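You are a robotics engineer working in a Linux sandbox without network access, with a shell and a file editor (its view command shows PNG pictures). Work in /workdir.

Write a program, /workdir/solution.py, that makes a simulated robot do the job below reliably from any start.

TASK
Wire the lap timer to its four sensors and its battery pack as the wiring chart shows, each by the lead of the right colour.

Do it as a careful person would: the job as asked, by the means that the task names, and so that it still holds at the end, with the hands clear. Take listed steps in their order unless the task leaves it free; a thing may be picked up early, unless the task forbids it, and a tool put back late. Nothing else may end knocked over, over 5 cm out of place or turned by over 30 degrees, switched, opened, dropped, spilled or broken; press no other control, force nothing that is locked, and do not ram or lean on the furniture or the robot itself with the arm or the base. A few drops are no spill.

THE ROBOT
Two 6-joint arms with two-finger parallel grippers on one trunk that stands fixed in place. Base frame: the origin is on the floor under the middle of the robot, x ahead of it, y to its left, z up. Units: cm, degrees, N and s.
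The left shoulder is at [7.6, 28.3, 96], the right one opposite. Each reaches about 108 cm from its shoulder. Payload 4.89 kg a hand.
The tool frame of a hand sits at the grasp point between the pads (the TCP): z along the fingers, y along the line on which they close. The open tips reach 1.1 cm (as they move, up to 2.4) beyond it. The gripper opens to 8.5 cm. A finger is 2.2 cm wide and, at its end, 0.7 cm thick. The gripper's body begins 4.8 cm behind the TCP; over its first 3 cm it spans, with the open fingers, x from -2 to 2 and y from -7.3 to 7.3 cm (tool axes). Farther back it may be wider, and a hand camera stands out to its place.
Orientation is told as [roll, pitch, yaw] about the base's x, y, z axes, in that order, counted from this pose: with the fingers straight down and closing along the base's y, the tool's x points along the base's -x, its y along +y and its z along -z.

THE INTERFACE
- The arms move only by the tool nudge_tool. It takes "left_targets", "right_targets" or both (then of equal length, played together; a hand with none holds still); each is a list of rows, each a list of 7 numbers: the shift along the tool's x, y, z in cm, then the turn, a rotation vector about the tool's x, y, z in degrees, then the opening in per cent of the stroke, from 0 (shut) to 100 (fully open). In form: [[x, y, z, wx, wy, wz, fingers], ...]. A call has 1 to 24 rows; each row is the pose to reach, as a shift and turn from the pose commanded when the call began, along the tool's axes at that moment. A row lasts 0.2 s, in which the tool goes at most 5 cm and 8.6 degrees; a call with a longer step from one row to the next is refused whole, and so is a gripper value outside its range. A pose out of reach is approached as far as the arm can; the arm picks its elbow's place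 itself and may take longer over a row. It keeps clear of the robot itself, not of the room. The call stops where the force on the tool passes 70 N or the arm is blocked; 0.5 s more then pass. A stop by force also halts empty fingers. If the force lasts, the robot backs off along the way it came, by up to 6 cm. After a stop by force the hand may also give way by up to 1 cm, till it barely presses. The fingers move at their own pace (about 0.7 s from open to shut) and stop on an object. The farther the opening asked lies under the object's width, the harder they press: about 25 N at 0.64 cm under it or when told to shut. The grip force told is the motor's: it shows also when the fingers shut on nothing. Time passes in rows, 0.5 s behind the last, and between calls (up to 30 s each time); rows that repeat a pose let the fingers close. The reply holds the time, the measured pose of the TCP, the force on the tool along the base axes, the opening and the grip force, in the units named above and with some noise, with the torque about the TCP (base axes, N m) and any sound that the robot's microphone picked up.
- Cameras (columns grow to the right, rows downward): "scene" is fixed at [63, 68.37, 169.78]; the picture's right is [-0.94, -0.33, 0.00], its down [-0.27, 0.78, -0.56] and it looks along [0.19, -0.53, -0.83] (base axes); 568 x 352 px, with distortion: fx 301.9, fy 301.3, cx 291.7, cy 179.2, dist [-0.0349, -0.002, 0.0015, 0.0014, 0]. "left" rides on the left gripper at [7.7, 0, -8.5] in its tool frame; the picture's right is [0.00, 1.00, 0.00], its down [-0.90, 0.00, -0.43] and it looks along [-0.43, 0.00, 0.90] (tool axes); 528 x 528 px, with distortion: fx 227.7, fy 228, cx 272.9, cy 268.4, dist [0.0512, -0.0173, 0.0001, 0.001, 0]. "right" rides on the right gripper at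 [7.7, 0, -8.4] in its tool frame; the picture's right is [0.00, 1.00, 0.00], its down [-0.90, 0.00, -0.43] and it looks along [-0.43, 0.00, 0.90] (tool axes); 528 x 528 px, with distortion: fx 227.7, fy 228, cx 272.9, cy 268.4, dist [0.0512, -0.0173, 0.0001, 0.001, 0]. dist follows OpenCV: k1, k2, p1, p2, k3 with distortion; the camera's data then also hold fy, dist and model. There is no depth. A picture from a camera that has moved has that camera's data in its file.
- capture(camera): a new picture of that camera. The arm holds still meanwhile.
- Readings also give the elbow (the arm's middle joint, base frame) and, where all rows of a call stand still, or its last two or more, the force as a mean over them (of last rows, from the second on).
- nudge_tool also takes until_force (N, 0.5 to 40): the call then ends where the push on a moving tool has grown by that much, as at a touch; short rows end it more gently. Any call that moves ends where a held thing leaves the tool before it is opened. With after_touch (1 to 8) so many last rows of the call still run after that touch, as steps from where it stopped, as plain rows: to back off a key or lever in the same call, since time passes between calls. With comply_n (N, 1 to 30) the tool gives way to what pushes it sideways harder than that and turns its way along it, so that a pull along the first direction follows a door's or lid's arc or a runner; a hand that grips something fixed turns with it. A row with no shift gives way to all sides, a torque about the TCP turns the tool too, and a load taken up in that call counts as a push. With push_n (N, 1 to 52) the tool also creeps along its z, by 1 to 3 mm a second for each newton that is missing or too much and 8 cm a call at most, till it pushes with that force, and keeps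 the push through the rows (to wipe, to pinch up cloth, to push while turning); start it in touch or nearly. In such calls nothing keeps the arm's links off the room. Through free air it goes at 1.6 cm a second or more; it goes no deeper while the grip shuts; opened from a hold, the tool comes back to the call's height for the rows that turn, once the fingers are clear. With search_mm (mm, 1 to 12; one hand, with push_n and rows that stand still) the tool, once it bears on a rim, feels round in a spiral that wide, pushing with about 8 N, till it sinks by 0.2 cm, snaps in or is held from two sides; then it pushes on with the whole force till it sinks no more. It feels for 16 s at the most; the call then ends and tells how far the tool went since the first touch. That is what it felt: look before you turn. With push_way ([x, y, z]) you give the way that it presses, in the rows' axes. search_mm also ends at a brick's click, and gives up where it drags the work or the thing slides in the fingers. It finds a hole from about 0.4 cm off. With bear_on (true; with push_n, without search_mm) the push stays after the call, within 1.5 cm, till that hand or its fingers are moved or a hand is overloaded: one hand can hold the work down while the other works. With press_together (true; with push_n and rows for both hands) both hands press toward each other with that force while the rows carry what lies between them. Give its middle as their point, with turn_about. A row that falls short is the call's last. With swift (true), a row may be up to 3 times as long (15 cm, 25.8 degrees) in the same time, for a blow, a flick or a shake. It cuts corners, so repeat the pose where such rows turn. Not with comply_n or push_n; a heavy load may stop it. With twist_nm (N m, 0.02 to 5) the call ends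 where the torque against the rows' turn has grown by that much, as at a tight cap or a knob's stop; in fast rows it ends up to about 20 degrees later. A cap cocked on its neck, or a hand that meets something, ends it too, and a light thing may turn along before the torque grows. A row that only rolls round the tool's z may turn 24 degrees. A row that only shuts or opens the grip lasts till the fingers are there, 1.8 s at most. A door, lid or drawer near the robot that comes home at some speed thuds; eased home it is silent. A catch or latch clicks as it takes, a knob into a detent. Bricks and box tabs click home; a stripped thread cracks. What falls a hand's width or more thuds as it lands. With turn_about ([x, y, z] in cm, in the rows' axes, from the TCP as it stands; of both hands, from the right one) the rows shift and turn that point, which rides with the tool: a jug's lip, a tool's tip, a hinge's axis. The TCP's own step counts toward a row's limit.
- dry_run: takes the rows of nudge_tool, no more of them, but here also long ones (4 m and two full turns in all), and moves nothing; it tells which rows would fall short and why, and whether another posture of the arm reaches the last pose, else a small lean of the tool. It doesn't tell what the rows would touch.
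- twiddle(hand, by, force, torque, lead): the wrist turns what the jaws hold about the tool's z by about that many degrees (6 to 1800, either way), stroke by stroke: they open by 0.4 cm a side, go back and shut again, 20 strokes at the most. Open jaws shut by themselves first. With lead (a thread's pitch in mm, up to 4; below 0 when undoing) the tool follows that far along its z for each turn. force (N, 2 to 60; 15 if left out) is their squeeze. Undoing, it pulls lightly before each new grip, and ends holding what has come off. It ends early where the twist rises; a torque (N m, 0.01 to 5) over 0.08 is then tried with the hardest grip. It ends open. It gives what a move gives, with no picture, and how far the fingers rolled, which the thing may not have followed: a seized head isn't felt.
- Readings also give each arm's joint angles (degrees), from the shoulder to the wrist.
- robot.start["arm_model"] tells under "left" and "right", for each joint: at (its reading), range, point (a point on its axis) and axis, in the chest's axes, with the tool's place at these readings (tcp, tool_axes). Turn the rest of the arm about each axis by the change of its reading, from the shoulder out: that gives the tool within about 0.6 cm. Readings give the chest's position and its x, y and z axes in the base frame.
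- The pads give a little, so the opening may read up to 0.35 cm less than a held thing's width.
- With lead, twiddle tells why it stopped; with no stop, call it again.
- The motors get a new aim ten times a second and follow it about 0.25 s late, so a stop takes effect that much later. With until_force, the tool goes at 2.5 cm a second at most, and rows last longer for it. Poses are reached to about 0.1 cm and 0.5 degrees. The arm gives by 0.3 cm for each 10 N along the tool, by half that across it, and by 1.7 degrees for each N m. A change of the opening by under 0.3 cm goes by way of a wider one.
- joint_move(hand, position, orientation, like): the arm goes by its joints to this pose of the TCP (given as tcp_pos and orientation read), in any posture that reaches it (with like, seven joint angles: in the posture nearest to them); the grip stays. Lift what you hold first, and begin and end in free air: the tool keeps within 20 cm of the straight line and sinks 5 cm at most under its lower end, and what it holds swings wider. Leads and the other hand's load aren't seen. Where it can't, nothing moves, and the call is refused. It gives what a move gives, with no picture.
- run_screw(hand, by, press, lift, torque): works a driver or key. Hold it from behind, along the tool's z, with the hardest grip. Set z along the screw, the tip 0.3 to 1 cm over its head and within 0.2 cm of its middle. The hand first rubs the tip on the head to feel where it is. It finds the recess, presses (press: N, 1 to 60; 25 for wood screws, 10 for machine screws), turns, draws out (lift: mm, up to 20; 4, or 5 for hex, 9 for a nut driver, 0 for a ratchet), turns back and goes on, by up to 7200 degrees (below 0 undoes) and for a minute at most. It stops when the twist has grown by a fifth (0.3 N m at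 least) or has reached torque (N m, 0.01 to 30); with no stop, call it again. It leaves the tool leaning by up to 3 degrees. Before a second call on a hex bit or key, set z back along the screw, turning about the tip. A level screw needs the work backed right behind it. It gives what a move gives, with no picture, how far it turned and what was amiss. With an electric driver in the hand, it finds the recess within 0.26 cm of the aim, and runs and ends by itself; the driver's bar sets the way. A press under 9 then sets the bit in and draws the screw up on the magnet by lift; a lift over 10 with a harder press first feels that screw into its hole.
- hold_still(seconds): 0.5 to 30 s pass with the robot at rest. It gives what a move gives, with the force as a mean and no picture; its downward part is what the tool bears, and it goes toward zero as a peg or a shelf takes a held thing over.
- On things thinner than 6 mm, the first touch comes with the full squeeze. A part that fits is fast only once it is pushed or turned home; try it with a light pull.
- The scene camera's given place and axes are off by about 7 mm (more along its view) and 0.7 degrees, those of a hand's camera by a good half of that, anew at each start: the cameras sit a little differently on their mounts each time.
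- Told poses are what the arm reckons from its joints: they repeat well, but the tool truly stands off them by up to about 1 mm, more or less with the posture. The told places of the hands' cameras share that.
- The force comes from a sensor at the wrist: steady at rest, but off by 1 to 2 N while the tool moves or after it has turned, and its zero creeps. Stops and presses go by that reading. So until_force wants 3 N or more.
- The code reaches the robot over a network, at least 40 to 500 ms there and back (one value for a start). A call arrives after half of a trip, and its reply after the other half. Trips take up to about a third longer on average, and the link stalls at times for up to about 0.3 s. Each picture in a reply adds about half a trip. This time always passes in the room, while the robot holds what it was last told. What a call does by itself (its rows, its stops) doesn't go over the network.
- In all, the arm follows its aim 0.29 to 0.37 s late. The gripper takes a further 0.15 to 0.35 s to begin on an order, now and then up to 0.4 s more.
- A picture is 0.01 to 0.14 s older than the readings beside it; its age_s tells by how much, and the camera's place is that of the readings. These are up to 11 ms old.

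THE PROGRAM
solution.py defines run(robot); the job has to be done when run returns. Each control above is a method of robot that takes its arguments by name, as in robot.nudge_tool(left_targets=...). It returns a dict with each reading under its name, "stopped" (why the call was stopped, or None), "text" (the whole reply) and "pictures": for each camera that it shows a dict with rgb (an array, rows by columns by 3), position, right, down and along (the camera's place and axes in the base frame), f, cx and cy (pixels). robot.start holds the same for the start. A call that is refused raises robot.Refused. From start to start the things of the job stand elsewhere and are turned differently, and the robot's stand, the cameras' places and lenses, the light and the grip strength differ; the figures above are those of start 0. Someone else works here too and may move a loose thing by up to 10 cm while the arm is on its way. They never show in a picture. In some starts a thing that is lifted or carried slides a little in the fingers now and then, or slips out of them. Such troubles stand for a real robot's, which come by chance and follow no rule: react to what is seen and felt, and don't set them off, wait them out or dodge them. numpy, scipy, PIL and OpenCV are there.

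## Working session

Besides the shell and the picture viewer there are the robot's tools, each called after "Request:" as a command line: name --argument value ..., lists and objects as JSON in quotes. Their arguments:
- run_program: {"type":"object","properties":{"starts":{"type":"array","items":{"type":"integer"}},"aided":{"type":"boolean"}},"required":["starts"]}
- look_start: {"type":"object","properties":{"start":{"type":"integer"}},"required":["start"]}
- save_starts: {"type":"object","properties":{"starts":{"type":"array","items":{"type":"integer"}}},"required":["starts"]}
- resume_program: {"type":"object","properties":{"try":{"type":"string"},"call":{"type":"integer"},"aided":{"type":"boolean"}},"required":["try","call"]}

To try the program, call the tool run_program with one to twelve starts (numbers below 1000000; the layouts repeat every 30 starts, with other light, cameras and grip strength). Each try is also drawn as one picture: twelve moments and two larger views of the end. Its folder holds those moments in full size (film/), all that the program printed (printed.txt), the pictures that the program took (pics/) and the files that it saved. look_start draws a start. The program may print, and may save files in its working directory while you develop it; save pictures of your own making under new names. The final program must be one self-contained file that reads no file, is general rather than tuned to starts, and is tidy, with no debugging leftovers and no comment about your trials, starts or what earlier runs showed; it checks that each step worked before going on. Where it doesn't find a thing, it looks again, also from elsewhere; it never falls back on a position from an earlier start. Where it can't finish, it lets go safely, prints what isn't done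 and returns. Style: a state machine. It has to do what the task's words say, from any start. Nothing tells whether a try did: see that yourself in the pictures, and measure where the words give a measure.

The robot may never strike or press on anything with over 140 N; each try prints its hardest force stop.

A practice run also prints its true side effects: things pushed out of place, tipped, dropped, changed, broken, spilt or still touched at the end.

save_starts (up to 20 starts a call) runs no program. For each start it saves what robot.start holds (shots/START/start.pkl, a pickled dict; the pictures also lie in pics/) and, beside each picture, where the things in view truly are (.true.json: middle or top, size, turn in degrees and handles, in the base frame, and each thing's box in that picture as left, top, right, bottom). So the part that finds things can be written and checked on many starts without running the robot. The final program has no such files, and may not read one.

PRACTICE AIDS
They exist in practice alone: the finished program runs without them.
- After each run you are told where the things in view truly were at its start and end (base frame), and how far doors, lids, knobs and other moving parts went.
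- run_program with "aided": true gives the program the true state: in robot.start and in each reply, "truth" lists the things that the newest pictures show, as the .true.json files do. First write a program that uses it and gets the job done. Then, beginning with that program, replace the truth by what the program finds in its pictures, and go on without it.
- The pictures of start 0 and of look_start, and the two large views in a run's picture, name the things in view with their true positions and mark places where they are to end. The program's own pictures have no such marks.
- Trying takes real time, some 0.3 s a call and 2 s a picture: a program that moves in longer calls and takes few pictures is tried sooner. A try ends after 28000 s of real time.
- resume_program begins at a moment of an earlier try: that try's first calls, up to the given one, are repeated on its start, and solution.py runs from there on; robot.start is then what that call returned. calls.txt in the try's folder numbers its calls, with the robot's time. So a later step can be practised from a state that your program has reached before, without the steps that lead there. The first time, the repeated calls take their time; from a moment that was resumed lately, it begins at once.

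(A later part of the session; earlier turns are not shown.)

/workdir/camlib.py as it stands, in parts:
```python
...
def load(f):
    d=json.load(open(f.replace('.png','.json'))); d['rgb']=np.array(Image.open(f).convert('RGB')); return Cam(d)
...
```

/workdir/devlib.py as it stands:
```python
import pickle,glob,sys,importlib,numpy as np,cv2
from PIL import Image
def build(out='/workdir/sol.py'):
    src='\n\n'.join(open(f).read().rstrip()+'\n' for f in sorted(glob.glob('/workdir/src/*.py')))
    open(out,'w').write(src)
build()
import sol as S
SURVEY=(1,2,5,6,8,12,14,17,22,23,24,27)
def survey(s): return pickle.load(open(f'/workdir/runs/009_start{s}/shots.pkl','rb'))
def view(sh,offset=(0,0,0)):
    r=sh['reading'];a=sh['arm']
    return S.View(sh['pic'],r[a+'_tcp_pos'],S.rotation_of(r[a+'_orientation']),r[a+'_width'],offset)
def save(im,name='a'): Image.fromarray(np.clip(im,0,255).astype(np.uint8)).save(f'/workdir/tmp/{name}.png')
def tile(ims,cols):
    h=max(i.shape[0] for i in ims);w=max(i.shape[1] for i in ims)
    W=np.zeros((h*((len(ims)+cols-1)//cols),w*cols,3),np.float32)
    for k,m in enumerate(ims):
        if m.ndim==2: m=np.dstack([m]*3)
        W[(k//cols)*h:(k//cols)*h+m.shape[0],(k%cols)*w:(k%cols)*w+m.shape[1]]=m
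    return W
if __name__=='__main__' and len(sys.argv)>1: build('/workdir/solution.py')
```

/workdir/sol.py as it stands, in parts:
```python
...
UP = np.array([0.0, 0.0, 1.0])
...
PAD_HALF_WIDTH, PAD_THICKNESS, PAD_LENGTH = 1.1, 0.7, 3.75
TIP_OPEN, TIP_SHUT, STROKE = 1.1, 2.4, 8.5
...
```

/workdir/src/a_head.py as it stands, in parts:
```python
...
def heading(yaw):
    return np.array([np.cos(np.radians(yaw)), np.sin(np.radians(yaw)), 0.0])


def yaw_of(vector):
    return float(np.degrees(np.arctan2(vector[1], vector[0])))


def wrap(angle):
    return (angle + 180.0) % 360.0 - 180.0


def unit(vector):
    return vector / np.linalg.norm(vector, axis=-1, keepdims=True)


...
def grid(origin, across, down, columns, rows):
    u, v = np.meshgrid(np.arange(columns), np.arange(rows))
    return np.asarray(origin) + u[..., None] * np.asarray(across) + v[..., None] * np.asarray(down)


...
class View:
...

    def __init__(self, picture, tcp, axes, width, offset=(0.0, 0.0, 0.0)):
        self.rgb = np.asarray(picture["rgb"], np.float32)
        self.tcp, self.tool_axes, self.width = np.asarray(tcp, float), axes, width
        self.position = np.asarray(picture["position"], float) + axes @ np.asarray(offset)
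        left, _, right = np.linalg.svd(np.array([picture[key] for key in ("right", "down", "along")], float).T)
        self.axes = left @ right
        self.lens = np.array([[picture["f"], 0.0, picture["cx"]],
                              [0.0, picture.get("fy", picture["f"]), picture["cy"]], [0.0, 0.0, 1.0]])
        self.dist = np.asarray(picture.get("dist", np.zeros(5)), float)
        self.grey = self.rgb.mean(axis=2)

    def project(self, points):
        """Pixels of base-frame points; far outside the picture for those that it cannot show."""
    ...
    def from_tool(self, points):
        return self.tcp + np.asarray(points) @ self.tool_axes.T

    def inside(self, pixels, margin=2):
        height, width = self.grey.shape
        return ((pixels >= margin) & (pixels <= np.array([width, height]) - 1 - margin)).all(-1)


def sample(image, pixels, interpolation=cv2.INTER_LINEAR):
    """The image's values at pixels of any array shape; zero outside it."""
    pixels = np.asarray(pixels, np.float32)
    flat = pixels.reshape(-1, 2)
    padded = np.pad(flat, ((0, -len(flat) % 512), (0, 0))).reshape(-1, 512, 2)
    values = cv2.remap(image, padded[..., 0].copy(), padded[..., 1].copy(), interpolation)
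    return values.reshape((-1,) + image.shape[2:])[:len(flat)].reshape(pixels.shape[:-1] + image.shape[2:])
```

View /workdir/tmp/a.png

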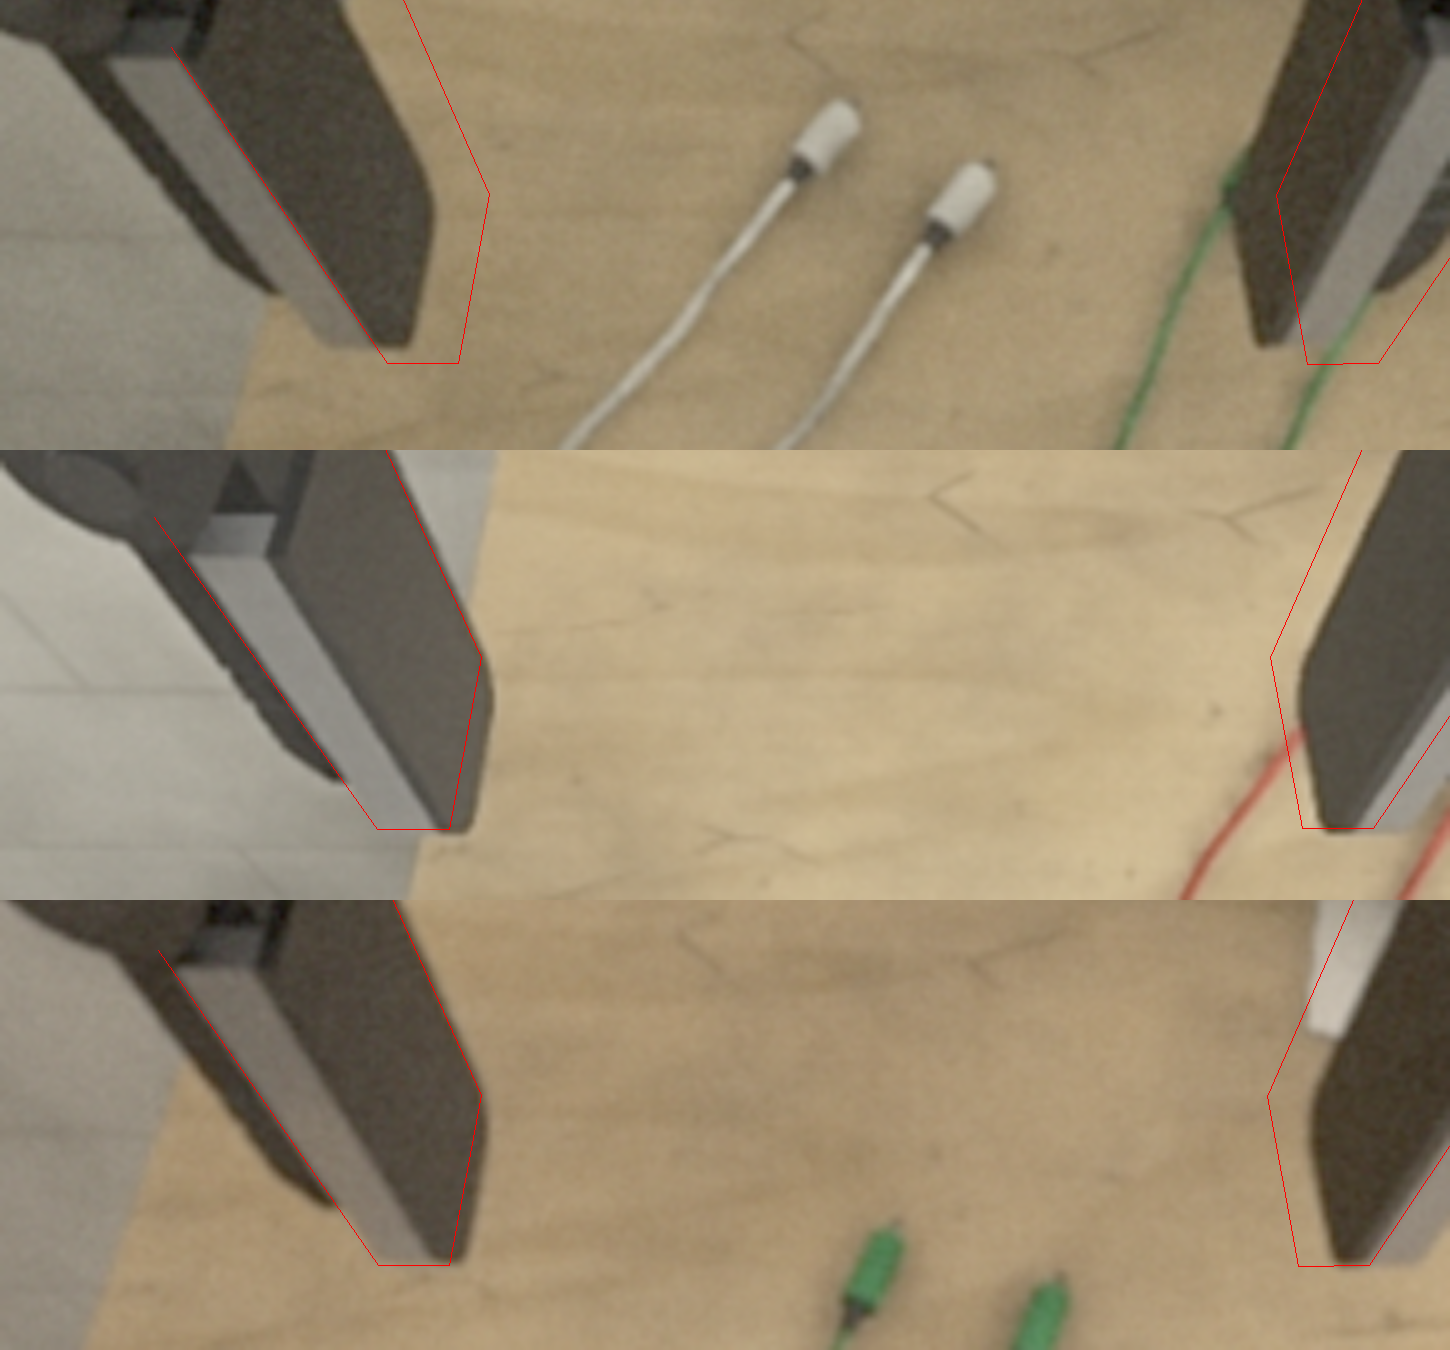

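```bash
cd /workdir; cat > src/b_calib.py <<'E'
def camera_offset(view):
    """Mounting error of a hand camera (tool axes), from the outline of the wide open pads; None if unclear."""
    half, back = view.width / 2, TIP_OPEN - PAD_LENGTH
    edges = [((0.9, half, TIP_OPEN), (-0.6, half, TIP_OPEN), (0, -1, 0), 10),
             ((-PAD_HALF_WIDTH, half, TIP_OPEN - 0.6), (-PAD_HALF_WIDTH, half, back + 1.0), (0, -1, 0), 12),
             ((PAD_HALF_WIDTH, half + 0.08, TIP_OPEN), (PAD_HALF_WIDTH, half + 0.25, TIP_OPEN), (0, 0, 1), 4)]
    points, normals = [], []
    for (first, last, outward, count), side in itertools.product(edges, (1, -1)):
        line = view.from_tool(np.linspace(first, last, count) * [1, side, 1])
        pixels = view.project(line)
        normal = unit((pixels[-1] - pixels[0])[::-1] * [1, -1])
        beyond = view.project(line[0] + view.tool_axes @ (np.array(outward) * [1, side, 1] * 0.1)) - pixels[0]
        points.append(line)
        normals.append(np.tile(normal * np.sign(normal @ beyond), (count, 1)))
    points, normals = np.vstack(points), np.vstack(normals)
    level = np.log(cv2.GaussianBlur(view.grey, (0, 0), 0.7) + 12)

    def outline(offset):
        return view.project(points - np.asarray(offset)[..., None, :] @ view.tool_axes.T)

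    steps = np.arange(-1.0, 1.01, 0.06)
    offsets = np.array(list(itertools.product(steps, steps, steps[::2])))
    pixels = outline(offsets)
    contrast = np.clip(sample(level, pixels + 1.5 * normals) - sample(level, pixels - 1.5 * normals), -1, 0.7)
    offset = offsets[contrast.mean(axis=1).argmax()]
    reach = np.arange(-3.0, 3.01, 0.25)
    for _ in range(3):
        pixels = outline(offset)
        profile = sample(view.grey, pixels[:, None] + reach[:, None] * normals[:, None], cv2.INTER_CUBIC)
        rise = np.maximum(np.gradient(profile, axis=1), 0) ** 3 + 1e-9
        found = pixels + ((rise @ reach) / rise.sum(axis=1))[:, None] * normals
        fit = optimize.least_squares(lambda o: ((outline(o) - found) * normals).sum(axis=1), offset,
                                     loss="cauchy", f_scale=0.3)
        offset = fit.x
    return offset if np.percentile(np.abs(fit.fun), 75) < 0.5 else None
E
python3 - <<'E'
from devlib import *
import time
for s in SURVEY:
    sh=survey(s)['shots']; out=[]
    for a in ('left','right'):
        o=[S.camera_offset(view(x)) for x in sh if x['arm']==a]
        g=np.array([x for x in o if x is not None])
        out.append(f"{a[0]} {len(g)}/{len(o)} {np.round(np.median(g,0),2)} dev {np.round(np.abs(g-np.median(g,0)).max(0),2)}")
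    print(s,*out)
E
```

```text
1 l 4/7 [-0.03 -0.51  0.  ] dev [0.04 0.02 0.04] r 2/3 [-0.   -0.28  0.09] dev [0.02 0.   0.04]
2 l 3/7 [ 0.57 -0.4  -0.88] dev [0.03 0.04 0.08] r 2/3 [ 0.1   0.27 -0.06] dev [0.03 0.   0.01]
numpy/_core/fromnumeric.py:3860: RuntimeWarning: Mean of empty slice.
  return _methods._mean(a, axis=axis, dtype=dtype,
numpy/_core/_methods.py:144: RuntimeWarning: invalid value encountered in scalar divide
  ret = ret.dtype.type(ret / rcount)
Traceback (most recent call last):
  File "<stdin>", line 8, in <module>
ValueError: zero-size array to reduction operation maximum which has no identity
```

```bash
cd /workdir; python3 - <<'E' 2>&1 | tail -32
from devlib import *
import scipy.optimize as O
orig=O.least_squares; last={}
def ls(*a,**k):
    r=orig(*a,**k); last['r']=r; return r
S.optimize.least_squares=ls
np.set_printoptions(linewidth=200,precision=2,suppress=True)
R=[];X=[]
for s in SURVEY:
    sh=survey(s)['shots']
    for i in (4,9):
        S.camera_offset(view(sh[i])); r=last['r']; R.append(r.fun); X.append(r.x)
        f=r.fun
        print(s,sh[i]['arm'][0],r.x,np.array([np.median(f[a:b]) for a,b in ((0,10),(10,20),(20,32),(32,44),(44,48),(48,52))]),np.percentile(abs(f),75).round(2))
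print(np.median(R,0)); print(np.mean(X,0),np.std(X,0))
E
```

```text
1 l [ 0.   -0.52  0.04] [-0.41  0.19  0.16 -0.05  2.67  0.14] 0.34
1 r [-0.01 -0.27  0.05] [-0.15  0.31 -0.02 -0.13 -1.29 -2.24] 1.26
2 l [ 0.54 -0.47 -0.96] [ 0.11 -0.33 -0.06  0.11  2.9   2.33] 0.74
2 r [ 0.06  0.28 -0.11] [ 0.06 -0.11 -0.02  0.06  0.25 -1.7 ] 0.81
5 l [-0.33  0.22 -0.19] [-0.1   0.19  0.05 -0.09  3.04 -1.13] 0.51
5 r [ 0.07  0.43 -0.19] [-0.1   0.61  0.01 -0.22 -0.08  0.93] 0.69
6 l [-0.11 -0.17  0.14] [-0.17  0.16  0.12 -0.08  2.74 -2.41] 0.35
6 r [-0.34 -0.24  0.22] [ 0.08 -0.18 -0.12  0.11  0.23  0.62] 0.6
8 l [ 0.13  0.22 -0.51] [ 0.36 -0.15 -0.14  0.07 -0.93  3.21] 0.44
8 r [ 0.22  0.03 -0.82] [-0.38  0.22  0.05 -0.08  2.15 -0.03] 0.55
12 l [-0.08 -0.01  0.67] [-0.05  0.03  0.05 -0.01  2.94  1.31] 0.24
12 r [-0.37  0.02  0.46] [-1.1   0.    0.04  0.04  0.17  0.08] 0.61
14 l [-0.41  0.05 -0.04] [ 0.12 -0.63 -0.05  0.11  2.76  2.74] 0.66
14 r [ 0.76 -0.06 -0.44] [ 0.11 -0.06 -0.02  0.06  0.01  2.89] 0.64
17 l [ 0.36 -0.12 -0.68] [-0.22  0.1   0.13 -0.05  2.74  2.53] 0.31
17 r [0.09 0.03 0.38] [-0.28  0.67  0.01 -0.08 -0.07 -2.43] 0.74
22 l [-0.3   0.28  0.26] [-0.15  0.04  0.06 -0.06  2.86  2.88] 0.26
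22 r [-0.45 -0.01  0.33] [-0.72 -0.17  0.06  0.04  0.8   0.1 ] 0.92
23 l [-0.11 -0.03 -0.18] [-1.2   0.07  0.12 -0.05  2.71  2.88] 1.23
23 r [-0.18 -0.13 -0.11] [-2.33  0.11  0.06 -0.04  0.51  1.52] 1.59
24 l [ 0.18 -0.46 -0.08] [ 0.05 -0.08 -0.02  0.09  2.91  2.81] 0.3
24 r [-0.49 -0.3   0.83] [ 1.36 -0.09 -0.1  -0.02 -0.12 -1.22] 1.32
27 l [-0.23 -0.02  0.27] [ 0.26 -0.09 -0.13  0.08 -0.62  2.91] 0.36
27 r [ 0.44 -0.05 -0.48] [-0.03  0.06  0.03 -0.04  2.03 -2.67] 0.72
[ 1.    0.21 -0.1  -0.08 -0.1  -0.02 -0.12 -0.25 -0.27 -0.16  0.94 -0.04 -0.05 -0.09 -0.03  0.02 -0.06  0.01 -0.01  0.02  0.   -0.04  0.04  0.03  0.04  0.01 -0.02 -0.03 -0.03  0.04  0.09 -0.02  0.
  0.07  0.08  0.06  0.05 -0.02 -0.04 -0.01 -0.01 -0.05 -0.13 -0.19  2.14  1.79  1.72  1.53  1.47  1.1   0.17  0.89]
[-0.02 -0.06 -0.05] [0.32 0.24 0.44]
```

```bash
cd /workdir; python3 - <<'E' 2>&1 | tail -42
from devlib import *
import scipy.optimize as O
orig=O.least_squares; last={}
def ls(*a,**k):
    r=orig(*a,**k); last['r']=r; return r
S.optimize.least_squares=ls
np.set_printoptions(linewidth=200,precision=2,suppress=True)
V=[view(survey(s)['shots'][4]) for s in SURVEY]
for h in (1.0,0.95,0.9,0.85):
    S.PAD_HALF_WIDTH=h;R=[];X=[]
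    for v in V:
        S.camera_offset(v); r=last['r']; R.append(r.fun); X.append(r.x)
    print(h,np.mean(X,0),np.median(np.abs(R)),np.median(R,0)[[0,1,2,5,8,9,20,25,31,44,45,46,47]])
S.PAD_HALF_WIDTH=.95
ims=[]
for v in V[:6]:
    S.camera_offset(v); o=last['r'].x; v.position=v.position+v.tool_axes@o
    w=v.width/2
    im=S.sample(v.rgb,v.project(v.from_tool(S.grid([-2,w,-1],[.01,0,0],[0,0,.01],400,300))),cv2.INTER_CUBIC)
    im=255*(np.clip(im,0,255)/255)**.6
    cv2.rectangle(im,(90,-5),(310,210),(255,0,0),1); ims.append(im)
save(tile(ims,3))
E
```

```text
1.0 [ 0.08 -0.09 -0.09] 0.17238358724808772 [ 0.39 -0.11 -0.21 -0.17 -0.2  -0.19  0.08  0.1   0.04  0.72  0.66  0.69  0.76]
0.95 [ 0.11 -0.09 -0.13] 0.1548267965519724 [ 0.6   0.17  0.01  0.07  0.06  0.11 -0.08 -0.09 -0.12 -0.15 -0.27 -0.25 -0.17]
0.9 [ 0.16 -0.08 -0.12] 0.1572769070709102 [ 0.2   0.06 -0.12  0.07  0.01  0.24 -0.07 -0.07 -0.03 -1.77 -1.98 -1.96 -1.92]
0.85 [ 0.21 -0.09 -0.12] 0.1615239781913993 [ 0.06 -0.   -0.08  0.02 -0.02  0.33 -0.05 -0.06 -0.03 -2.63 -2.82 -2.82 -2.8 ]
```

View /workdir/tmp/a.png

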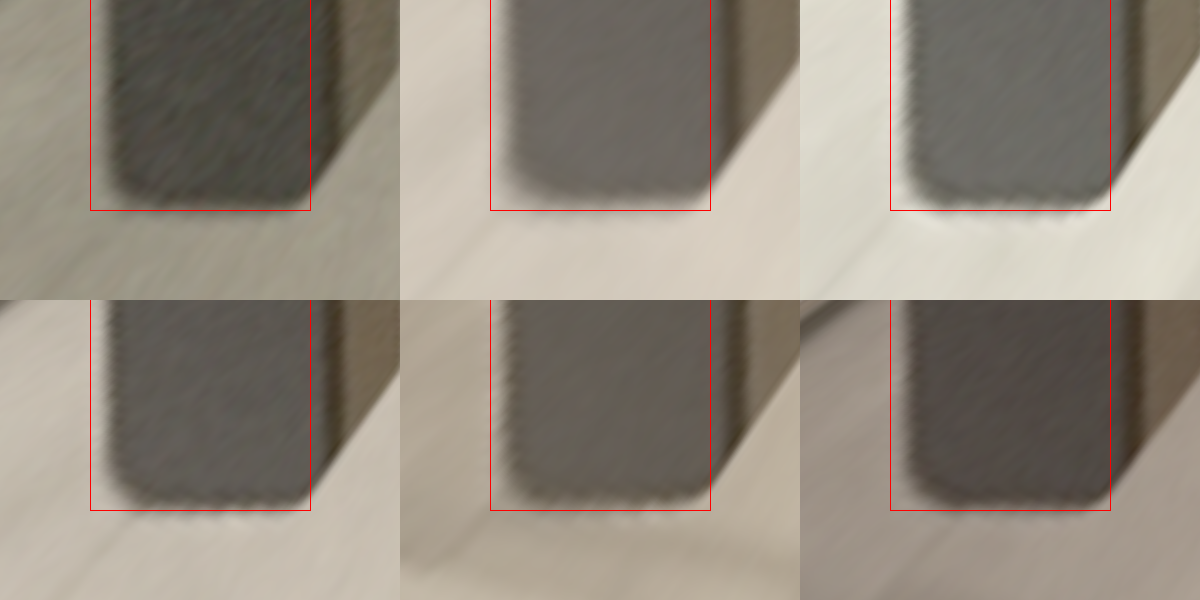

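```bash
cd /workdir; python3 - <<'E'
s=open('src/b_calib.py').read()
a=s.index('    edges = ['); b=s.index('    points, normals = [], []')
s=s[:a]+'''    edges = [((0.55, half, TIP_OPEN), (-0.45, half, TIP_OPEN), (0, -1, 0), 10),
             ((-1.03, half, TIP_OPEN - 0.7), (-1.03, half, back + 1.0), (0, -1, 0), 12),
             ((0.88, half + 0.1, TIP_OPEN), (0.88, half + 0.22, TIP_OPEN), (0, 0, 1), 5)]
'''+s[b:]
s=s.replace("steps = np.arange(-1.0, 1.01, 0.06)","steps = np.arange(-1.3, 1.31, 0.065)")
s=s.replace("offsets = np.array(list(itertools.product(steps, steps, steps[::2])))","offsets = np.stack(np.meshgrid(steps, steps[4:-4], steps[::2]), -1).reshape(-1, 3)")
open('src/b_calib.py','w').write(s)
E
cat > src/c_row.py <<'E'
# ---------------------------------------------------------------- the row of devices

PORTS, BOXES = 5, 5
PORT_PITCH, SOCKET_HEIGHT, HOLE_RADIUS = 3.4, 3.55, 0.28


@dataclass
class Row:
    """The sockets of the timer (port 1 first) and of the boxes, all in one upright plane."""
    ports: np.ndarray
    boxes: np.ndarray
    yaw: float

    @property
    def inward(self):
        return heading(self.yaw)

    @property
    def leftward(self):
        return heading(self.yaw + 90)

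    @property
    def table(self):
        return float(self.ports[:, 2].mean() - SOCKET_HEIGHT)

    @property
    def sockets(self):
        return np.vstack([self.ports, self.boxes])

    def local(self, points):
        """Depth behind the fronts, distance left of the middle port and height over the table."""
        offset = np.asarray(points) - self.ports[PORTS // 2]
        return np.stack([offset @ self.inward, offset @ self.leftward, offset[..., 2] + SOCKET_HEIGHT], -1)

    def point(self, depth, side, height):
        return self.ports[PORTS // 2] + depth * self.inward + side * self.leftward + (height - SOCKET_HEIGHT) * UP


def dark_spots(view, radius):
    """Pixels and contrasts of small spots that are darker than all of a ring round them."""
    level = np.log(cv2.GaussianBlur(view.grey, (0, 0), 0.8) + 10)
    size = level.shape[::-1]
    ring = np.min([cv2.warpAffine(level, np.float32([[1, 0, radius * np.cos(a)], [0, 1, radius * np.sin(a)]]), size)
                   for a in np.arange(12) * np.pi / 6], axis=0)
    contrast = ring - level
    rows, columns = np.nonzero((contrast == ndimage.maximum_filter(contrast, 5)) & (contrast > 0.12))
    order = np.argsort(-contrast[rows, columns])[:90]
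    spots = []
    for v, u in zip(rows[order], columns[order]):
        weight = np.maximum(contrast[v - 2:v + 3, u - 2:u + 3], 0)
        spots.append(np.array([u, v]) - 2 + np.array(ndimage.center_of_mass(weight))[::-1])
    return np.array(spots).reshape(-1, 2), contrast[rows[order], columns[order]]


def find_row(view):
    """The ten sockets in a picture of the whole row, or None."""
    spots, contrast = dark_spots(view, 3.8)
    if len(spots) < PORTS + BOXES:
        return None
    rays = view.rays(spots)
    below = rays[:, 2] < -0.2
    flat, contrast = rays[below] / -rays[below, 2:], contrast[below]
    best, best_score = None, 0.0
    for first, last in itertools.permutations(range(len(flat)), 2):
        span = flat[first] - flat[last]
        drop = (PORTS - 1) * PORT_PITCH / np.linalg.norm(span)
        if abs(wrap(yaw_of(span) - 90)) > 25 or not 10 < drop < 36:
            continue
        points = view.position + flat * drop
        row = Row(np.linspace(points[first], points[last], PORTS), np.zeros((0, 3)), yaw_of(span) - 90)
        gaps = np.linalg.norm(points[None] - row.ports[:, None], axis=2)
        if gaps.min(axis=1).max() > 0.3:
            continue
        depth, side, _ = row.local(points).T
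        boxes = []
        for index in np.argsort(-contrast):
            in_line = abs(depth[index]) < 0.7 and 11 < abs(side[index]) < 45
            if in_line and all(abs(side[index] - side[other]) > 4.5 for other in boxes):
                boxes.append(index)
        score = contrast[gaps.argmin(axis=1)].sum() + contrast[boxes[:BOXES]].sum()
        if len(boxes) >= BOXES and score > best_score:
            row.boxes = points[sorted(boxes[:BOXES], key=lambda index: -side[index])]
            best, best_score = row, score
    return best


def see_hole(view, row, guess, reach=0.7):
    """Where a picture shows the hole near guess in the plane of the fronts, or None."""
    step = 0.03
    half = int((reach + 0.65) / step)
    points = grid(guess + half * step * (row.leftward + UP), -step * row.leftward, -step * UP, 2 * half + 1, 2 * half + 1)
    pixels = view.project(points)
    if not view.inside(pixels).all():
        return None
    patch = sample(view.grey, pixels, cv2.INTER_CUBIC)
    arm = int(0.52 / step)
    distance = np.hypot(*np.mgrid[-arm:arm + 1, -arm:arm + 1]) * step
    pattern = (1 / (1 + np.exp((HOLE_RADIUS - distance) / 0.04))).astype(np.float32)
    match = cv2.matchTemplate(patch, pattern, cv2.TM_CCOEFF_NORMED, mask=(distance < 0.52).astype(np.float32))
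    _, score, _, (u, v) = cv2.minMaxLoc(np.nan_to_num(match, posinf=0.0, neginf=0.0))
    window = patch[v:v + 2 * arm + 1, u:u + 2 * arm + 1]
    deep = window[distance < 0.15].mean() < 0.85 * window[(distance > 0.4) & (distance < 0.52)].mean()
    return points[v + arm, u + arm] if score > 0.8 and deep else None


def refine_row(row, views):
    """The row fitted to the holes in near pictures; None unless each hole shows in one of them."""
    for reach in (0.9, 0.5):
        sights = [(index, view, see_hole(view, row, socket, reach))
                  for view in views for index, socket in enumerate(row.sockets)]
        sights = [(index, view, view.project(hole)) for index, view, hole in sights if hole is not None]
        if len({index for index, _, _ in sights}) < PORTS + BOXES:
            return None

        def model(values):
            middle, yaw, sides = values[:3], values[3], values[4:]
            ports = PORT_PITCH * (PORTS // 2 - np.arange(PORTS))
            return Row(middle + np.outer(ports, heading(yaw + 90)), middle + np.outer(sides, heading(yaw + 90)), yaw)

        def misfit(values):
            sockets = model(values).sockets
            return np.concatenate([view.project(sockets[index]) - pixel for index, view, pixel in sights])

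        start = np.r_[row.ports[PORTS // 2], row.yaw, row.local(row.boxes)[:, 1]]
        row = model(optimize.least_squares(misfit, start, loss="soft_l1").x)
    return row
E
python3 - <<'E' 2>&1 | tail -42
from devlib import *
import time
np.set_printoptions(linewidth=200,precision=2,suppress=True)
out={}
for s in SURVEY:
    sh=survey(s)['shots']; off={}
    for a in ('left','right'):
        o=[S.camera_offset(view(x)) for x in sh if x['arm']==a]
        g=np.array([x for x in o if x is not None]); off[a]=np.median(g,0) if len(g) else np.zeros(3)
        print(a[0],''.join('x' if x is not None else '.' for x in o),np.abs(g-off[a]).max().round(2) if len(g) else None,end=' ')
    V=[view(x,off[x['arm']]) for x in sh]
    t=time.time(); r=S.find_row(V[5])
    if r is None: print(s,'no row'); continue
    q=S.refine_row(r,V[6:9])
    if q is None: print(s,'no refine',r.ports[2],r.local(r.boxes)[:,1]); continue
    h=S.see_hole(V[9],q,q.boxes[3])
    print(s,r.ports[2]-q.ports[2],q.ports[2],round(q.yaw,1),q.local(q.boxes)[:,1],None if h is None else h-q.boxes[3])
    out[s]=(off,q)
pickle.dump(out,open('tmp/rows.pkl','wb'))
E
```

```text
l xxxxxxx 0.07 r xxx 0.06 1 [-0.07 -0.04 -0.02] [81.97 -5.88 77.57] 0.4 [ 18.98  12.48 -13.53 -20.04 -26.61] [ 0.   -0.12 -0.12]
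l xxxxxxx 0.15 r xxx 0.06 2 [-0.02  0.02 -0.04] [81.98 -5.9  77.52] 0.1 [ 18.98  12.51 -13.5  -20.02 -26.51] [ 0.   -0.06  0.  ]
l xxxx.xx 0.08 r x.x 0.04 5 no row
l xxxx.xx 0.11 r xxx 0.02 6 [-0.1  -0.03 -0.  ] [81.94 -5.99 77.51] 0.2 [ 19.    12.52 -13.57 -20.09 -26.63] [-0.    0.06  0.03]
l xxxx... 0.05 r xxx 0.05 8 [0.08 0.06 0.  ] [81.94 -1.09 77.6 ] -0.5 [ 19.04  12.52 -13.44 -19.9  -26.36] [-0.   -0.06 -0.09]
l xxxxxx. 0.06 r xxx 0.05 12 [0.07 0.02 0.04] [82.04 -0.89 77.66] 0.2 [ 19.    12.5  -13.53 -20.03 -26.56] [ 0.   -0.06 -0.03]
l xxx..x. 0.12 r xxx 0.03 14 [ 0.01  0.02 -0.  ] [81.97 -0.99 77.56] -0.2 [ 19.03  12.49 -13.5  -19.96 -26.44] [-0.   -0.06 -0.12]
l xxxx.x. 0.05 r xxx 0.06 17 [-0.01 -0.04 -0.06] [81.88 -1.07 77.5 ] -0.1 [ 18.97  12.5  -13.51 -20.01 -26.5 ] [0.   0.   0.24]
l xxx.xx. 0.06 r xxx 0.04 22 [ 0.   -0.01 -0.04] [81.96 -1.02 77.5 ] -0.1 [ 19.02  12.51 -13.49 -19.98 -26.48] [-0.   -0.15  0.06]
l ....... None r ... None 23 [-0.09 -0.1   0.03] [81.96 -6.13 77.25] 0.0 [ 19.    12.47 -13.5  -19.96 -26.53] [-0.    0.21  0.27]
l xxxxxxx 0.09 r ... None 24 [ 0.   -0.03 -0.04] [81.83 -6.13 77.48] -0.3 [ 19.    12.5  -13.48 -19.95 -26.42] [-0.   -0.18  0.06]
l xxxxx.. 0.1 r xxx 0.03 27 [-0.    0.03 -0.06] [81.88 -1.01 77.5 ] -0.3 [ 19.04  12.51 -13.46 -19.92 -26.42] [-0.   -0.06  0.03]
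```

```bash
cd /workdir
python3 - <<'E' 2>&1 | tail -42
from devlib import *
import scipy.optimize as O
orig=O.least_squares; last={}
def ls(*a,**k):
    r=orig(*a,**k); last['r']=r; return r
S.optimize.least_squares=ls
np.set_printoptions(linewidth=200,precision=1,suppress=True)
ims=[]
for s,i in ((23,0),(23,1),(24,1)):
    v=view(survey(s)['shots'][i]); S.camera_offset(v); r=last['r']; print(s,r.x*10,v.width,r.fun)
    v.position=v.position+v.tool_axes@r.x
    Z=4; x0,y0=130,290
    im=cv2.resize(v.rgb[y0:y0+100,x0:x0+290],None,fx=Z,fy=Z,interpolation=cv2.INTER_CUBIC)
    for sg in (1,-1):
        w=v.width/2
        P=np.array([[.88,w+.7,1.1],[.88,w,1.1],[-1.03,w,1.1],[-1.03,w,-2.65]])*[1,sg,1]
        uv=(v.project(v.from_tool(P))-[x0,y0]+.5)*Z
        cv2.polylines(im,[uv.astype(np.int32)],False,(255,0,0),1)
    ims.append(im[::-1,::-1][120:])
save(tile(ims,1))
E
```

```text
23 [-2.1 -0.  -3.8] 8.5 [-0.1 -0.3 -0.1 -0.1 -0.1 -0.  -0.1 -0.  -0.1 -0.   0.4  0.   0.   0.2 -0.   0.1  0.3  0.4  0.5  0.4 -0.1 -0.2 -0.1  0.1  0.1  0.1  0.1  0.1  0.1  0.3  0.3  0.2 -0.6 -0.8 -0.9 -1.1 -0.9 -1.  -1.
 -1.5 -1.4 -1.3 -1.4 -1.6 -0.1 -0.1 -0.1 -0.1 -0.2  1.1  1.   1.   1.   1.1]
23 [-0.9 -0.9 -2.5] 8.5 [-1.5 -1.5 -1.5 -1.4 -1.5 -1.5 -1.4 -1.5 -1.4 -1.3  0.4  0.5  0.1 -0.8 -1.  -0.5  0.1  0.9  0.4 -0.3  0.   0.1  0.2 -0.1 -0.   0.1  0.3  0.1 -0.  -0.1  0.   0.3  0.   0.2  0.1  0.1  0.  -0.   0.1
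 -0.2 -0.3  0.  -0.1 -0.3 -2.  -2.  -2.  -2.  -1.9  0.2  0.1  0.1  0.1  0.1]
24 [-4.8 -3.2  9.7] 8.52 [ 0.2  0.2  0.3  0.2  0.2  0.4  0.2  0.4  0.   0.2 -1.1 -1.2 -1.1 -1.2 -1.3 -1.2 -1.1 -1.1 -1.  -1.2 -0.  -0.1 -0.3 -0.3 -0.2 -0.3 -0.3 -0.3 -0.2  0.1 -0.8 -0.3  0.2  0.   0.3 -0.  -0.   0.1  0.2
 -0.   0.   0.2  0.   0.   0.1 -0.1 -0.  -0.  -0.1 -1.9 -1.9 -1.9 -1.9 -1.9]
```

View /workdir/tmp/a.png

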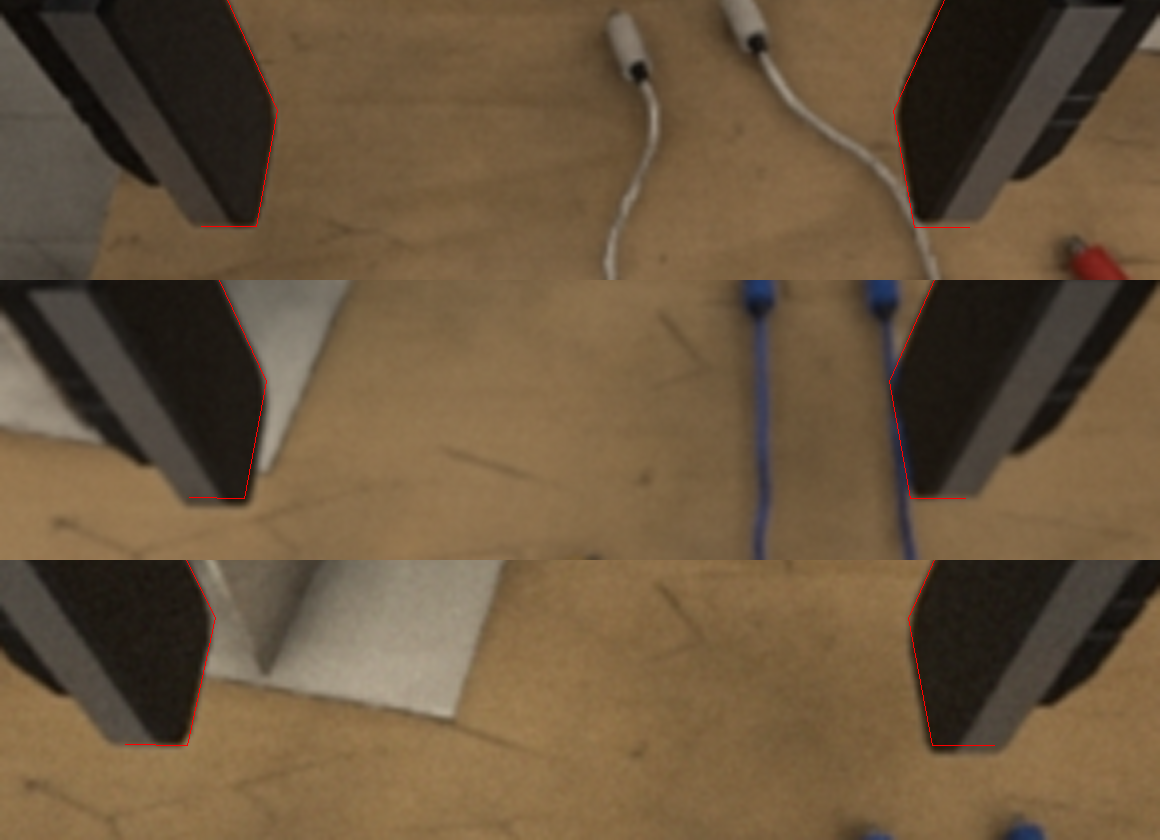

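```bash
cd /workdir; python3 - <<'E'
s=open('src/a_head.py').read()
s=s.replace('''    def __init__(self, picture, tcp, axes, width, offset=(0.0, 0.0, 0.0)):''','''    def __init__(self, picture, tcp, axes, width, mount=(0.0,) * 6):''')
s=s.replace("axes @ np.asarray(offset)\n","axes @ np.asarray(mount[:3])\n")
s=s.replace("self.axes = left @ right","self.axes = Rotation.from_rotvec(axes @ np.asarray(mount[3:]), degrees=True).as_matrix() @ left @ right")
open('src/a_head.py','w').write(s)
s=open('src/b_calib.py').read()
s=s.replace('def camera_offset(view):','def camera_mount(view):').replace('"""Mounting error of a hand camera (tool axes), from the outline of the wide open pads; None if unclear."""','"""Shift and turn of a hand camera off its told place (tool axes), from the open pads\' outline, or None."""')
a=s.index('    def outline(offset):')
s=s[:a]+'''    def outline(mount):
        turn = Rotation.from_rotvec(view.tool_axes @ mount[3:], degrees=True).as_matrix()
        return view.project(view.position + (points - view.position - view.tool_axes @ mount[:3]) @ turn)

    steps = np.arange(-1.3, 1.31, 0.065)
    shifts = np.stack(np.meshgrid(steps, steps[4:-4], steps[::2]), -1).reshape(-1, 3)
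    pixels = view.project(points - shifts[:, None] @ view.tool_axes.T)
    contrast = np.clip(sample(level, pixels + 1.5 * normals) - sample(level, pixels - 1.5 * normals), -1, 0.7)
    mount = np.r_[shifts[contrast.mean(axis=1).argmax()], 0.0, 0.0, 0.0]
    reach = np.arange(-3.0, 3.01, 0.25)
    for _ in range(4):
        pixels = outline(mount)
        profile = sample(view.grey, pixels[:, None] + reach[:, None] * normals[:, None], cv2.INTER_CUBIC)
        rise = np.maximum(np.gradient(profile, axis=1), 0) ** 3 + 1e-9
        found = pixels + ((rise @ reach) / rise.sum(axis=1))[:, None] * normals
        fit = optimize.least_squares(lambda m: np.r_[((outline(m) - found) * normals).sum(axis=1), m[3:] / 1.5], mount,
                                     loss="soft_l1", f_scale=0.4)
        mount = fit.x
    return mount if np.percentile(np.abs(fit.fun[:-3]), 85) < 0.6 else None
'''
open('src/b_calib.py','w').write(s)
s=open('devlib.py').read().replace("offset=(0,0,0)","offset=(0,)*6"); open('devlib.py','w').write(s)
E
cat > t_row.py <<'E'
from devlib import *
np.set_printoptions(linewidth=200,precision=2,suppress=True)
out={}
for s in SURVEY:
    sh=survey(s)['shots']; off={}
    for a in ('left','right'):
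        o=[S.camera_mount(view(x)) for x in sh if x['arm']==a]
        g=np.array([x for x in o if x is not None]); off[a]=np.median(g,0) if len(g) else np.zeros(6)
        print(a[0],''.join('x' if x is not None else '.' for x in o),off[a][3:],end=' ')
    V=[view(x,off[x['arm']]) for x in sh]
    r=S.find_row(V[5]) or S.find_row(V[6])
    if r is None: print(s,'no row'); out[s]=(off,S.Row(np.array([[82,-11+3.4*k,77.55] for k in (2,1,0,-1,-2)]),np.array([[82,-11+k,77.55] for k in (19,12.5,-13.5,-20,-26.5)]),0)); continue
    q=S.refine_row(r,V[6:9])
    if q is None: print(s,'no refine',r.ports[2],r.local(r.boxes)[:,1]); continue
    h=S.see_hole(V[9],q,q.boxes[3])
    print(s,q.ports[2],round(q.yaw,1),None if h is None else h-q.boxes[3])
    out[s]=(off,q)
pickle.dump(out,open('tmp/rows.pkl','wb'))
E
python3 t_row.py
```

```text
l xxxx.xx [-0.13 -0.39  0.19] r xx. [ 0.09 -0.65  0.35] 1 [81.99 -5.85 77.64] 0.1 [ 0.   -0.18 -0.09]
l xxxxx.x [ 0.36 -0.35  0.12] r xxx [ 0.01 -0.12  0.03] 2 [81.99 -6.01 77.58] -0.0 [ 0.    0.03 -0.06]
l xxxx.x. [-0.2  -0.55 -0.13] r x.x [-0.04 -0.49  0.39] 5 no row
l xxxxxxx [-0.09 -0.56  0.16] r xx. [ 0.16 -1.03 -0.04] 6 [82.   -5.97 77.61] 0.1 [-0.    0.03  0.18]
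l xxxx... [-0.01 -0.3  -0.39] r xxx [-0.33 -0.6   0.03] 8 [82.   -1.07 77.68] -0.0 [ 0.    0.   -0.15]
l xxxx... [ 0.05 -0.16  0.16] r xx. [-0.09  0.11  0.11] 12 [82.05 -0.91 77.67] 0.0 [ 0.   -0.03 -0.09]
l xxxx.x. [ 0.24 -0.66 -0.23] r xx. [ 0.13 -0.4  -0.18] 14 [82.03 -1.05 77.69] -0.0 [ 0.    0.   -0.18]
l xxxxx.. [-0.11 -0.26  0.13] r xxx [-0.38 -0.22  0.02] 17 [81.93 -1.05 77.52] -0.2 [0.   0.03 0.24]
l xxx.xx. [-0.14 -0.31 -0.21] r xx. [-0.   -0.79 -0.01] 22 [82.02 -0.95 77.61] 0.1 [ 0.   -0.18  0.09]
l xxxx.xx [-0.56 -0.64  0.06] r xx. [-0.07 -0.64  1.02] 23 [81.99 -6.01 77.61] -0.2 [-0.   -0.18  0.06]
l xxxxx.. [-0.2  -0.62 -0.26] r xxx [ 0.12 -0.2  -0.51] 24 [81.92 -6.06 77.56] -0.0 [ 0.    0.03 -0.03]
l xxxx.x. [ 0.02 -0.47 -0.3 ] r xxx [-0.06 -0.11  0.08] 27 [81.96 -1.01 77.57] -0.0 [-0.   -0.03 -0.12]
```

```bash
cd /workdir; sed -i 's|m\[3:\] / 1.5\], mount,|m[3:] / [1.5, 0.2, 1.5]],|; s|^                                     loss="soft_l1", f_scale=0.4)|                                     mount, loss="soft_l1", f_scale=0.4)|' src/b_calib.py; python3 t_row.py | cut -c60- | head -12; python3 - <<'E'
from devlib import *
import json
rows=pickle.load(open('tmp/rows.pkl','rb'))
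ims=[]
for s in (22,2):
    sh=survey(s)['shots']
    c=[t for x in sh for t in x['truth'] if 'chart' in t['name']]
    print(c[:1])
    c={22:([115.2,-0.2,92.3],-102),2:([105.4,-11.3,92.3],-73)}[s]
    v=view(sh[4],rows[s][0]['left'])
    n=S.heading(c[1]+90); l=S.heading(c[1]+180)
    best=[]
    g=(v.grey>0)
    ims.append(S.sample(v.rgb,v.project(S.grid(np.array([*c[0][:2],74.1])+n*15+l*25,-l*.1,-n*.1,500,300))))
    for lean in (25,):
        up=S.UP*np.cos(np.radians(lean))+n*np.sin(np.radians(lean))
        ims.append(S.sample(v.rgb,v.project(S.grid(np.array(c[0])+up*25+l*25,-l*.1,-up*.1,500,450))))
save(tile(ims,2))
E
```

```text
81.93 -5.85 77.57] 0.1 [ 0.   -0.18 -0.12]
81.92 -6.01 77.54] -0.0 [0.   0.09 0.  ]
o row
81.93 -5.97 77.51] 0.1 [0.   0.   0.09]
81.97 -1.06 77.62] -0.0 [ 0.    0.   -0.21]
[82.03 -0.92 77.67] 0.0 [ 0.   -0.06 -0.03]
[81.96 -1.02 77.6 ] 0.0 [ 0.   -0.03 -0.15]
[81.89 -1.06 77.48] -0.2 [0.   0.03 0.24]
[81.98 -0.96 77.5 ] 0.1 [ 0.   -0.18  0.03]
[81.92 -6.01 77.51] -0.2 [-0.   -0.15  0.06]
[81.86 -6.07 77.47] -0.0 [0.   0.09 0.09]
[81.91 -1.   77.52] -0.0 [ 0.    0.   -0.06]
[{'name': 'wiring chart', 'centre': [115.2, -0.2, 92.3], 'size': [42.0, 19.3, 36.5], 'yaw': -102.0, 'tilt': 0, 'foot_top_z': [74.0, 110.5]}]
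[{'name': 'wiring chart', 'centre': [105.4, -11.3, 92.3], 'size': [42.0, 19.3, 36.5], 'yaw': -73.0, 'tilt': 0, 'foot_top_z': [74.0, 110.5]}]
```

View /workdir/tmp/a.png

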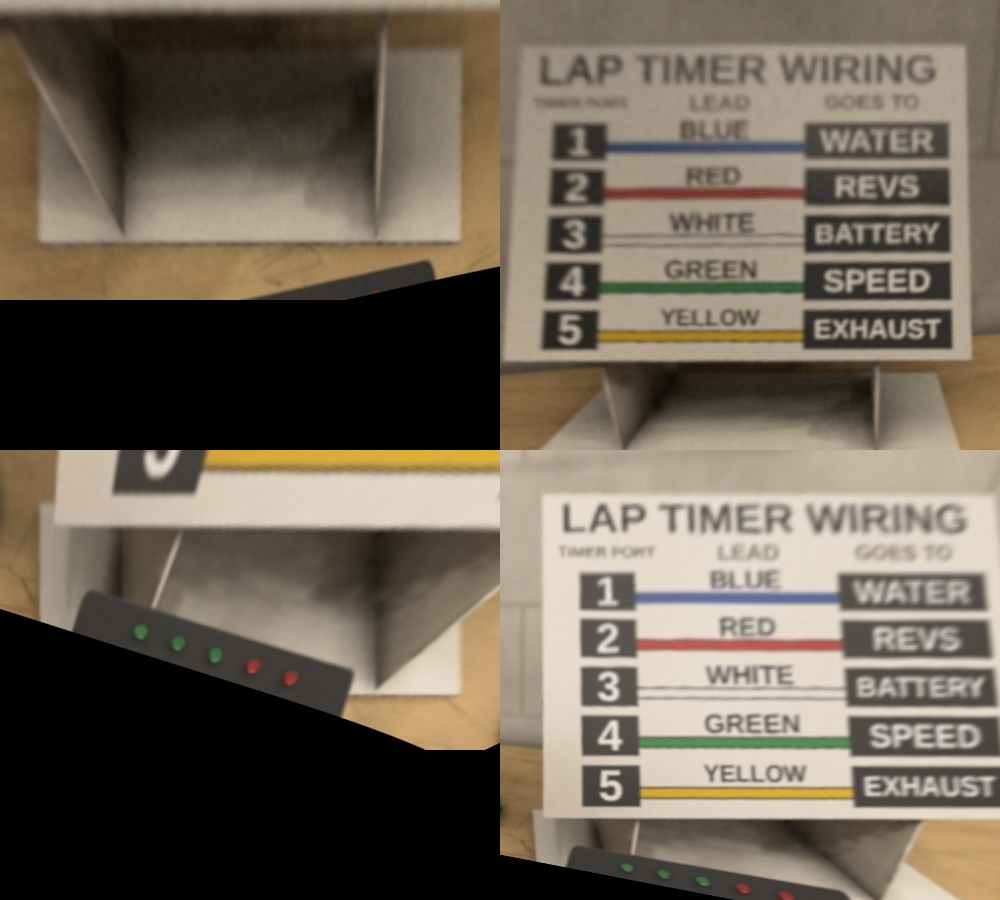

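```bash
cd /workdir; python3 - <<'E'
from devlib import *
from scipy.optimize import least_squares
rows=pickle.load(open('tmp/rows.pkl','rb'))
obs=[]
for s,c,px in ((22,([115.2,-0.2,92.3],-102),[(522,46),(965,45),(971,360),(502,360)]),(2,([105.4,-11.3,92.3],-73),[(543,44),(992,44),None,(544,368)])):
    v=view(survey(s)['shots'][4],rows[s][0]['left'])
    n=S.heading(c[1]+90); l=S.heading(c[1]+180); up=S.UP*np.cos(np.radians(25))+n*np.sin(np.radians(25))
    for k,p in enumerate(px):
        if p: obs.append((v,c,k,v.project(np.array(c[0])+up*25+l*25-l*.1*(p[0]-500)-up*.1*p[1])))
def pt(x,c,u,h):
    d,z,lean=x[:3]; n=S.heading(c[1]+90); l=S.heading(c[1]+180); up=S.UP*np.cos(np.radians(lean))+n*np.sin(np.radians(lean))
    return np.array([*c[0][:2],74])+n*d+S.UP*z-np.multiply.outer(u,l)+np.multiply.outer(h,up)
def f(x): return np.concatenate([v.project(pt(x,c,(-21,21,21,-21)[k],(x[3],x[3],0,0)[k]))-p for v,c,k,p in obs])
r=least_squares(f,[-9,11,33,29.7]); print(r.x,np.round(r.fun,1))
v,c=obs[4][:2]
U,H=np.meshgrid(np.arange(-22,22,.05),np.arange(31,-1,-.05))
im=S.sample(v.rgb,v.project(pt(r.x,c,U,H)),cv2.INTER_CUBIC)
g=im.max(2)
def edges(p,axis):
    t=(np.percentile(p,10)+np.percentile(p,90))/2; return np.round(axis[1:][np.diff((p<t).astype(int))!=0],2)
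print('number plate h',edges(g[:,95:105].mean(1),H[:,0])); print('name plate h',edges(g[:,563:570].mean(1),H[:,0]))
for h in (22.1,13.4): print('u',edges(g[int((31-h)/.05)],U[0]))
print('bars',edges(im.min(2)[:,220:260].mean(1),H[:,0]))
q=rows[2][1]; w=view(survey(2)['shots'][6],rows[2][0]['left']); w2=view(survey(2)['shots'][8],rows[2][0]['left'])
ims=[im]
for w,s0 in ((w,5),(w2,24)):
    a=S.sample(w.rgb,w.project(S.grid(q.point(0,s0,11),-q.leftward*.04,-S.UP*.04,880,285)),cv2.INTER_CUBIC)
    for k in range(12): cv2.line(a,(0,k*25),(12,k*25),(255,0,0)); 
    for k in range(36): cv2.line(a,(k*25,275),(k*25,285),(255,0,0)); 
    ims.append(a)
save(np.vstack(ims))
E
```

```text
[-9.65291391 10.47750872 30.24396836 30.01977898] [-0.2  0.1 -0.3 -0.2 -0.7 -0.4 -0.2 -0.3  0.6  0.1 -0.1  0.1 -0.1  0.4]
number plate h [22.2  18.75 17.9  14.35 13.4   9.85  9.    5.4   4.55  0.95 -0.  ]
name plate h [27.7  26.3  22.15 18.7  17.75 14.25 13.3   9.8   8.9   5.35  4.5   0.9
 -0.1 ]
u [-17.6  -12.55  -5.65  -4.25  -4.    -3.55  -2.45  -2.    -1.35   0.2
   6.    19.45]
u [-21.1  -17.6  -12.6   -6.45  -6.05  -5.6   -5.05  -4.6   -3.6   -2.95
   1.2    6.1   17.95  18.5   18.55  18.65  18.7   18.8   18.9   19.05
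  19.1   21.6 ]
bars [20.35 19.45 15.95 14.95  7.15  6.05  2.7   1.55 -0.05]
```

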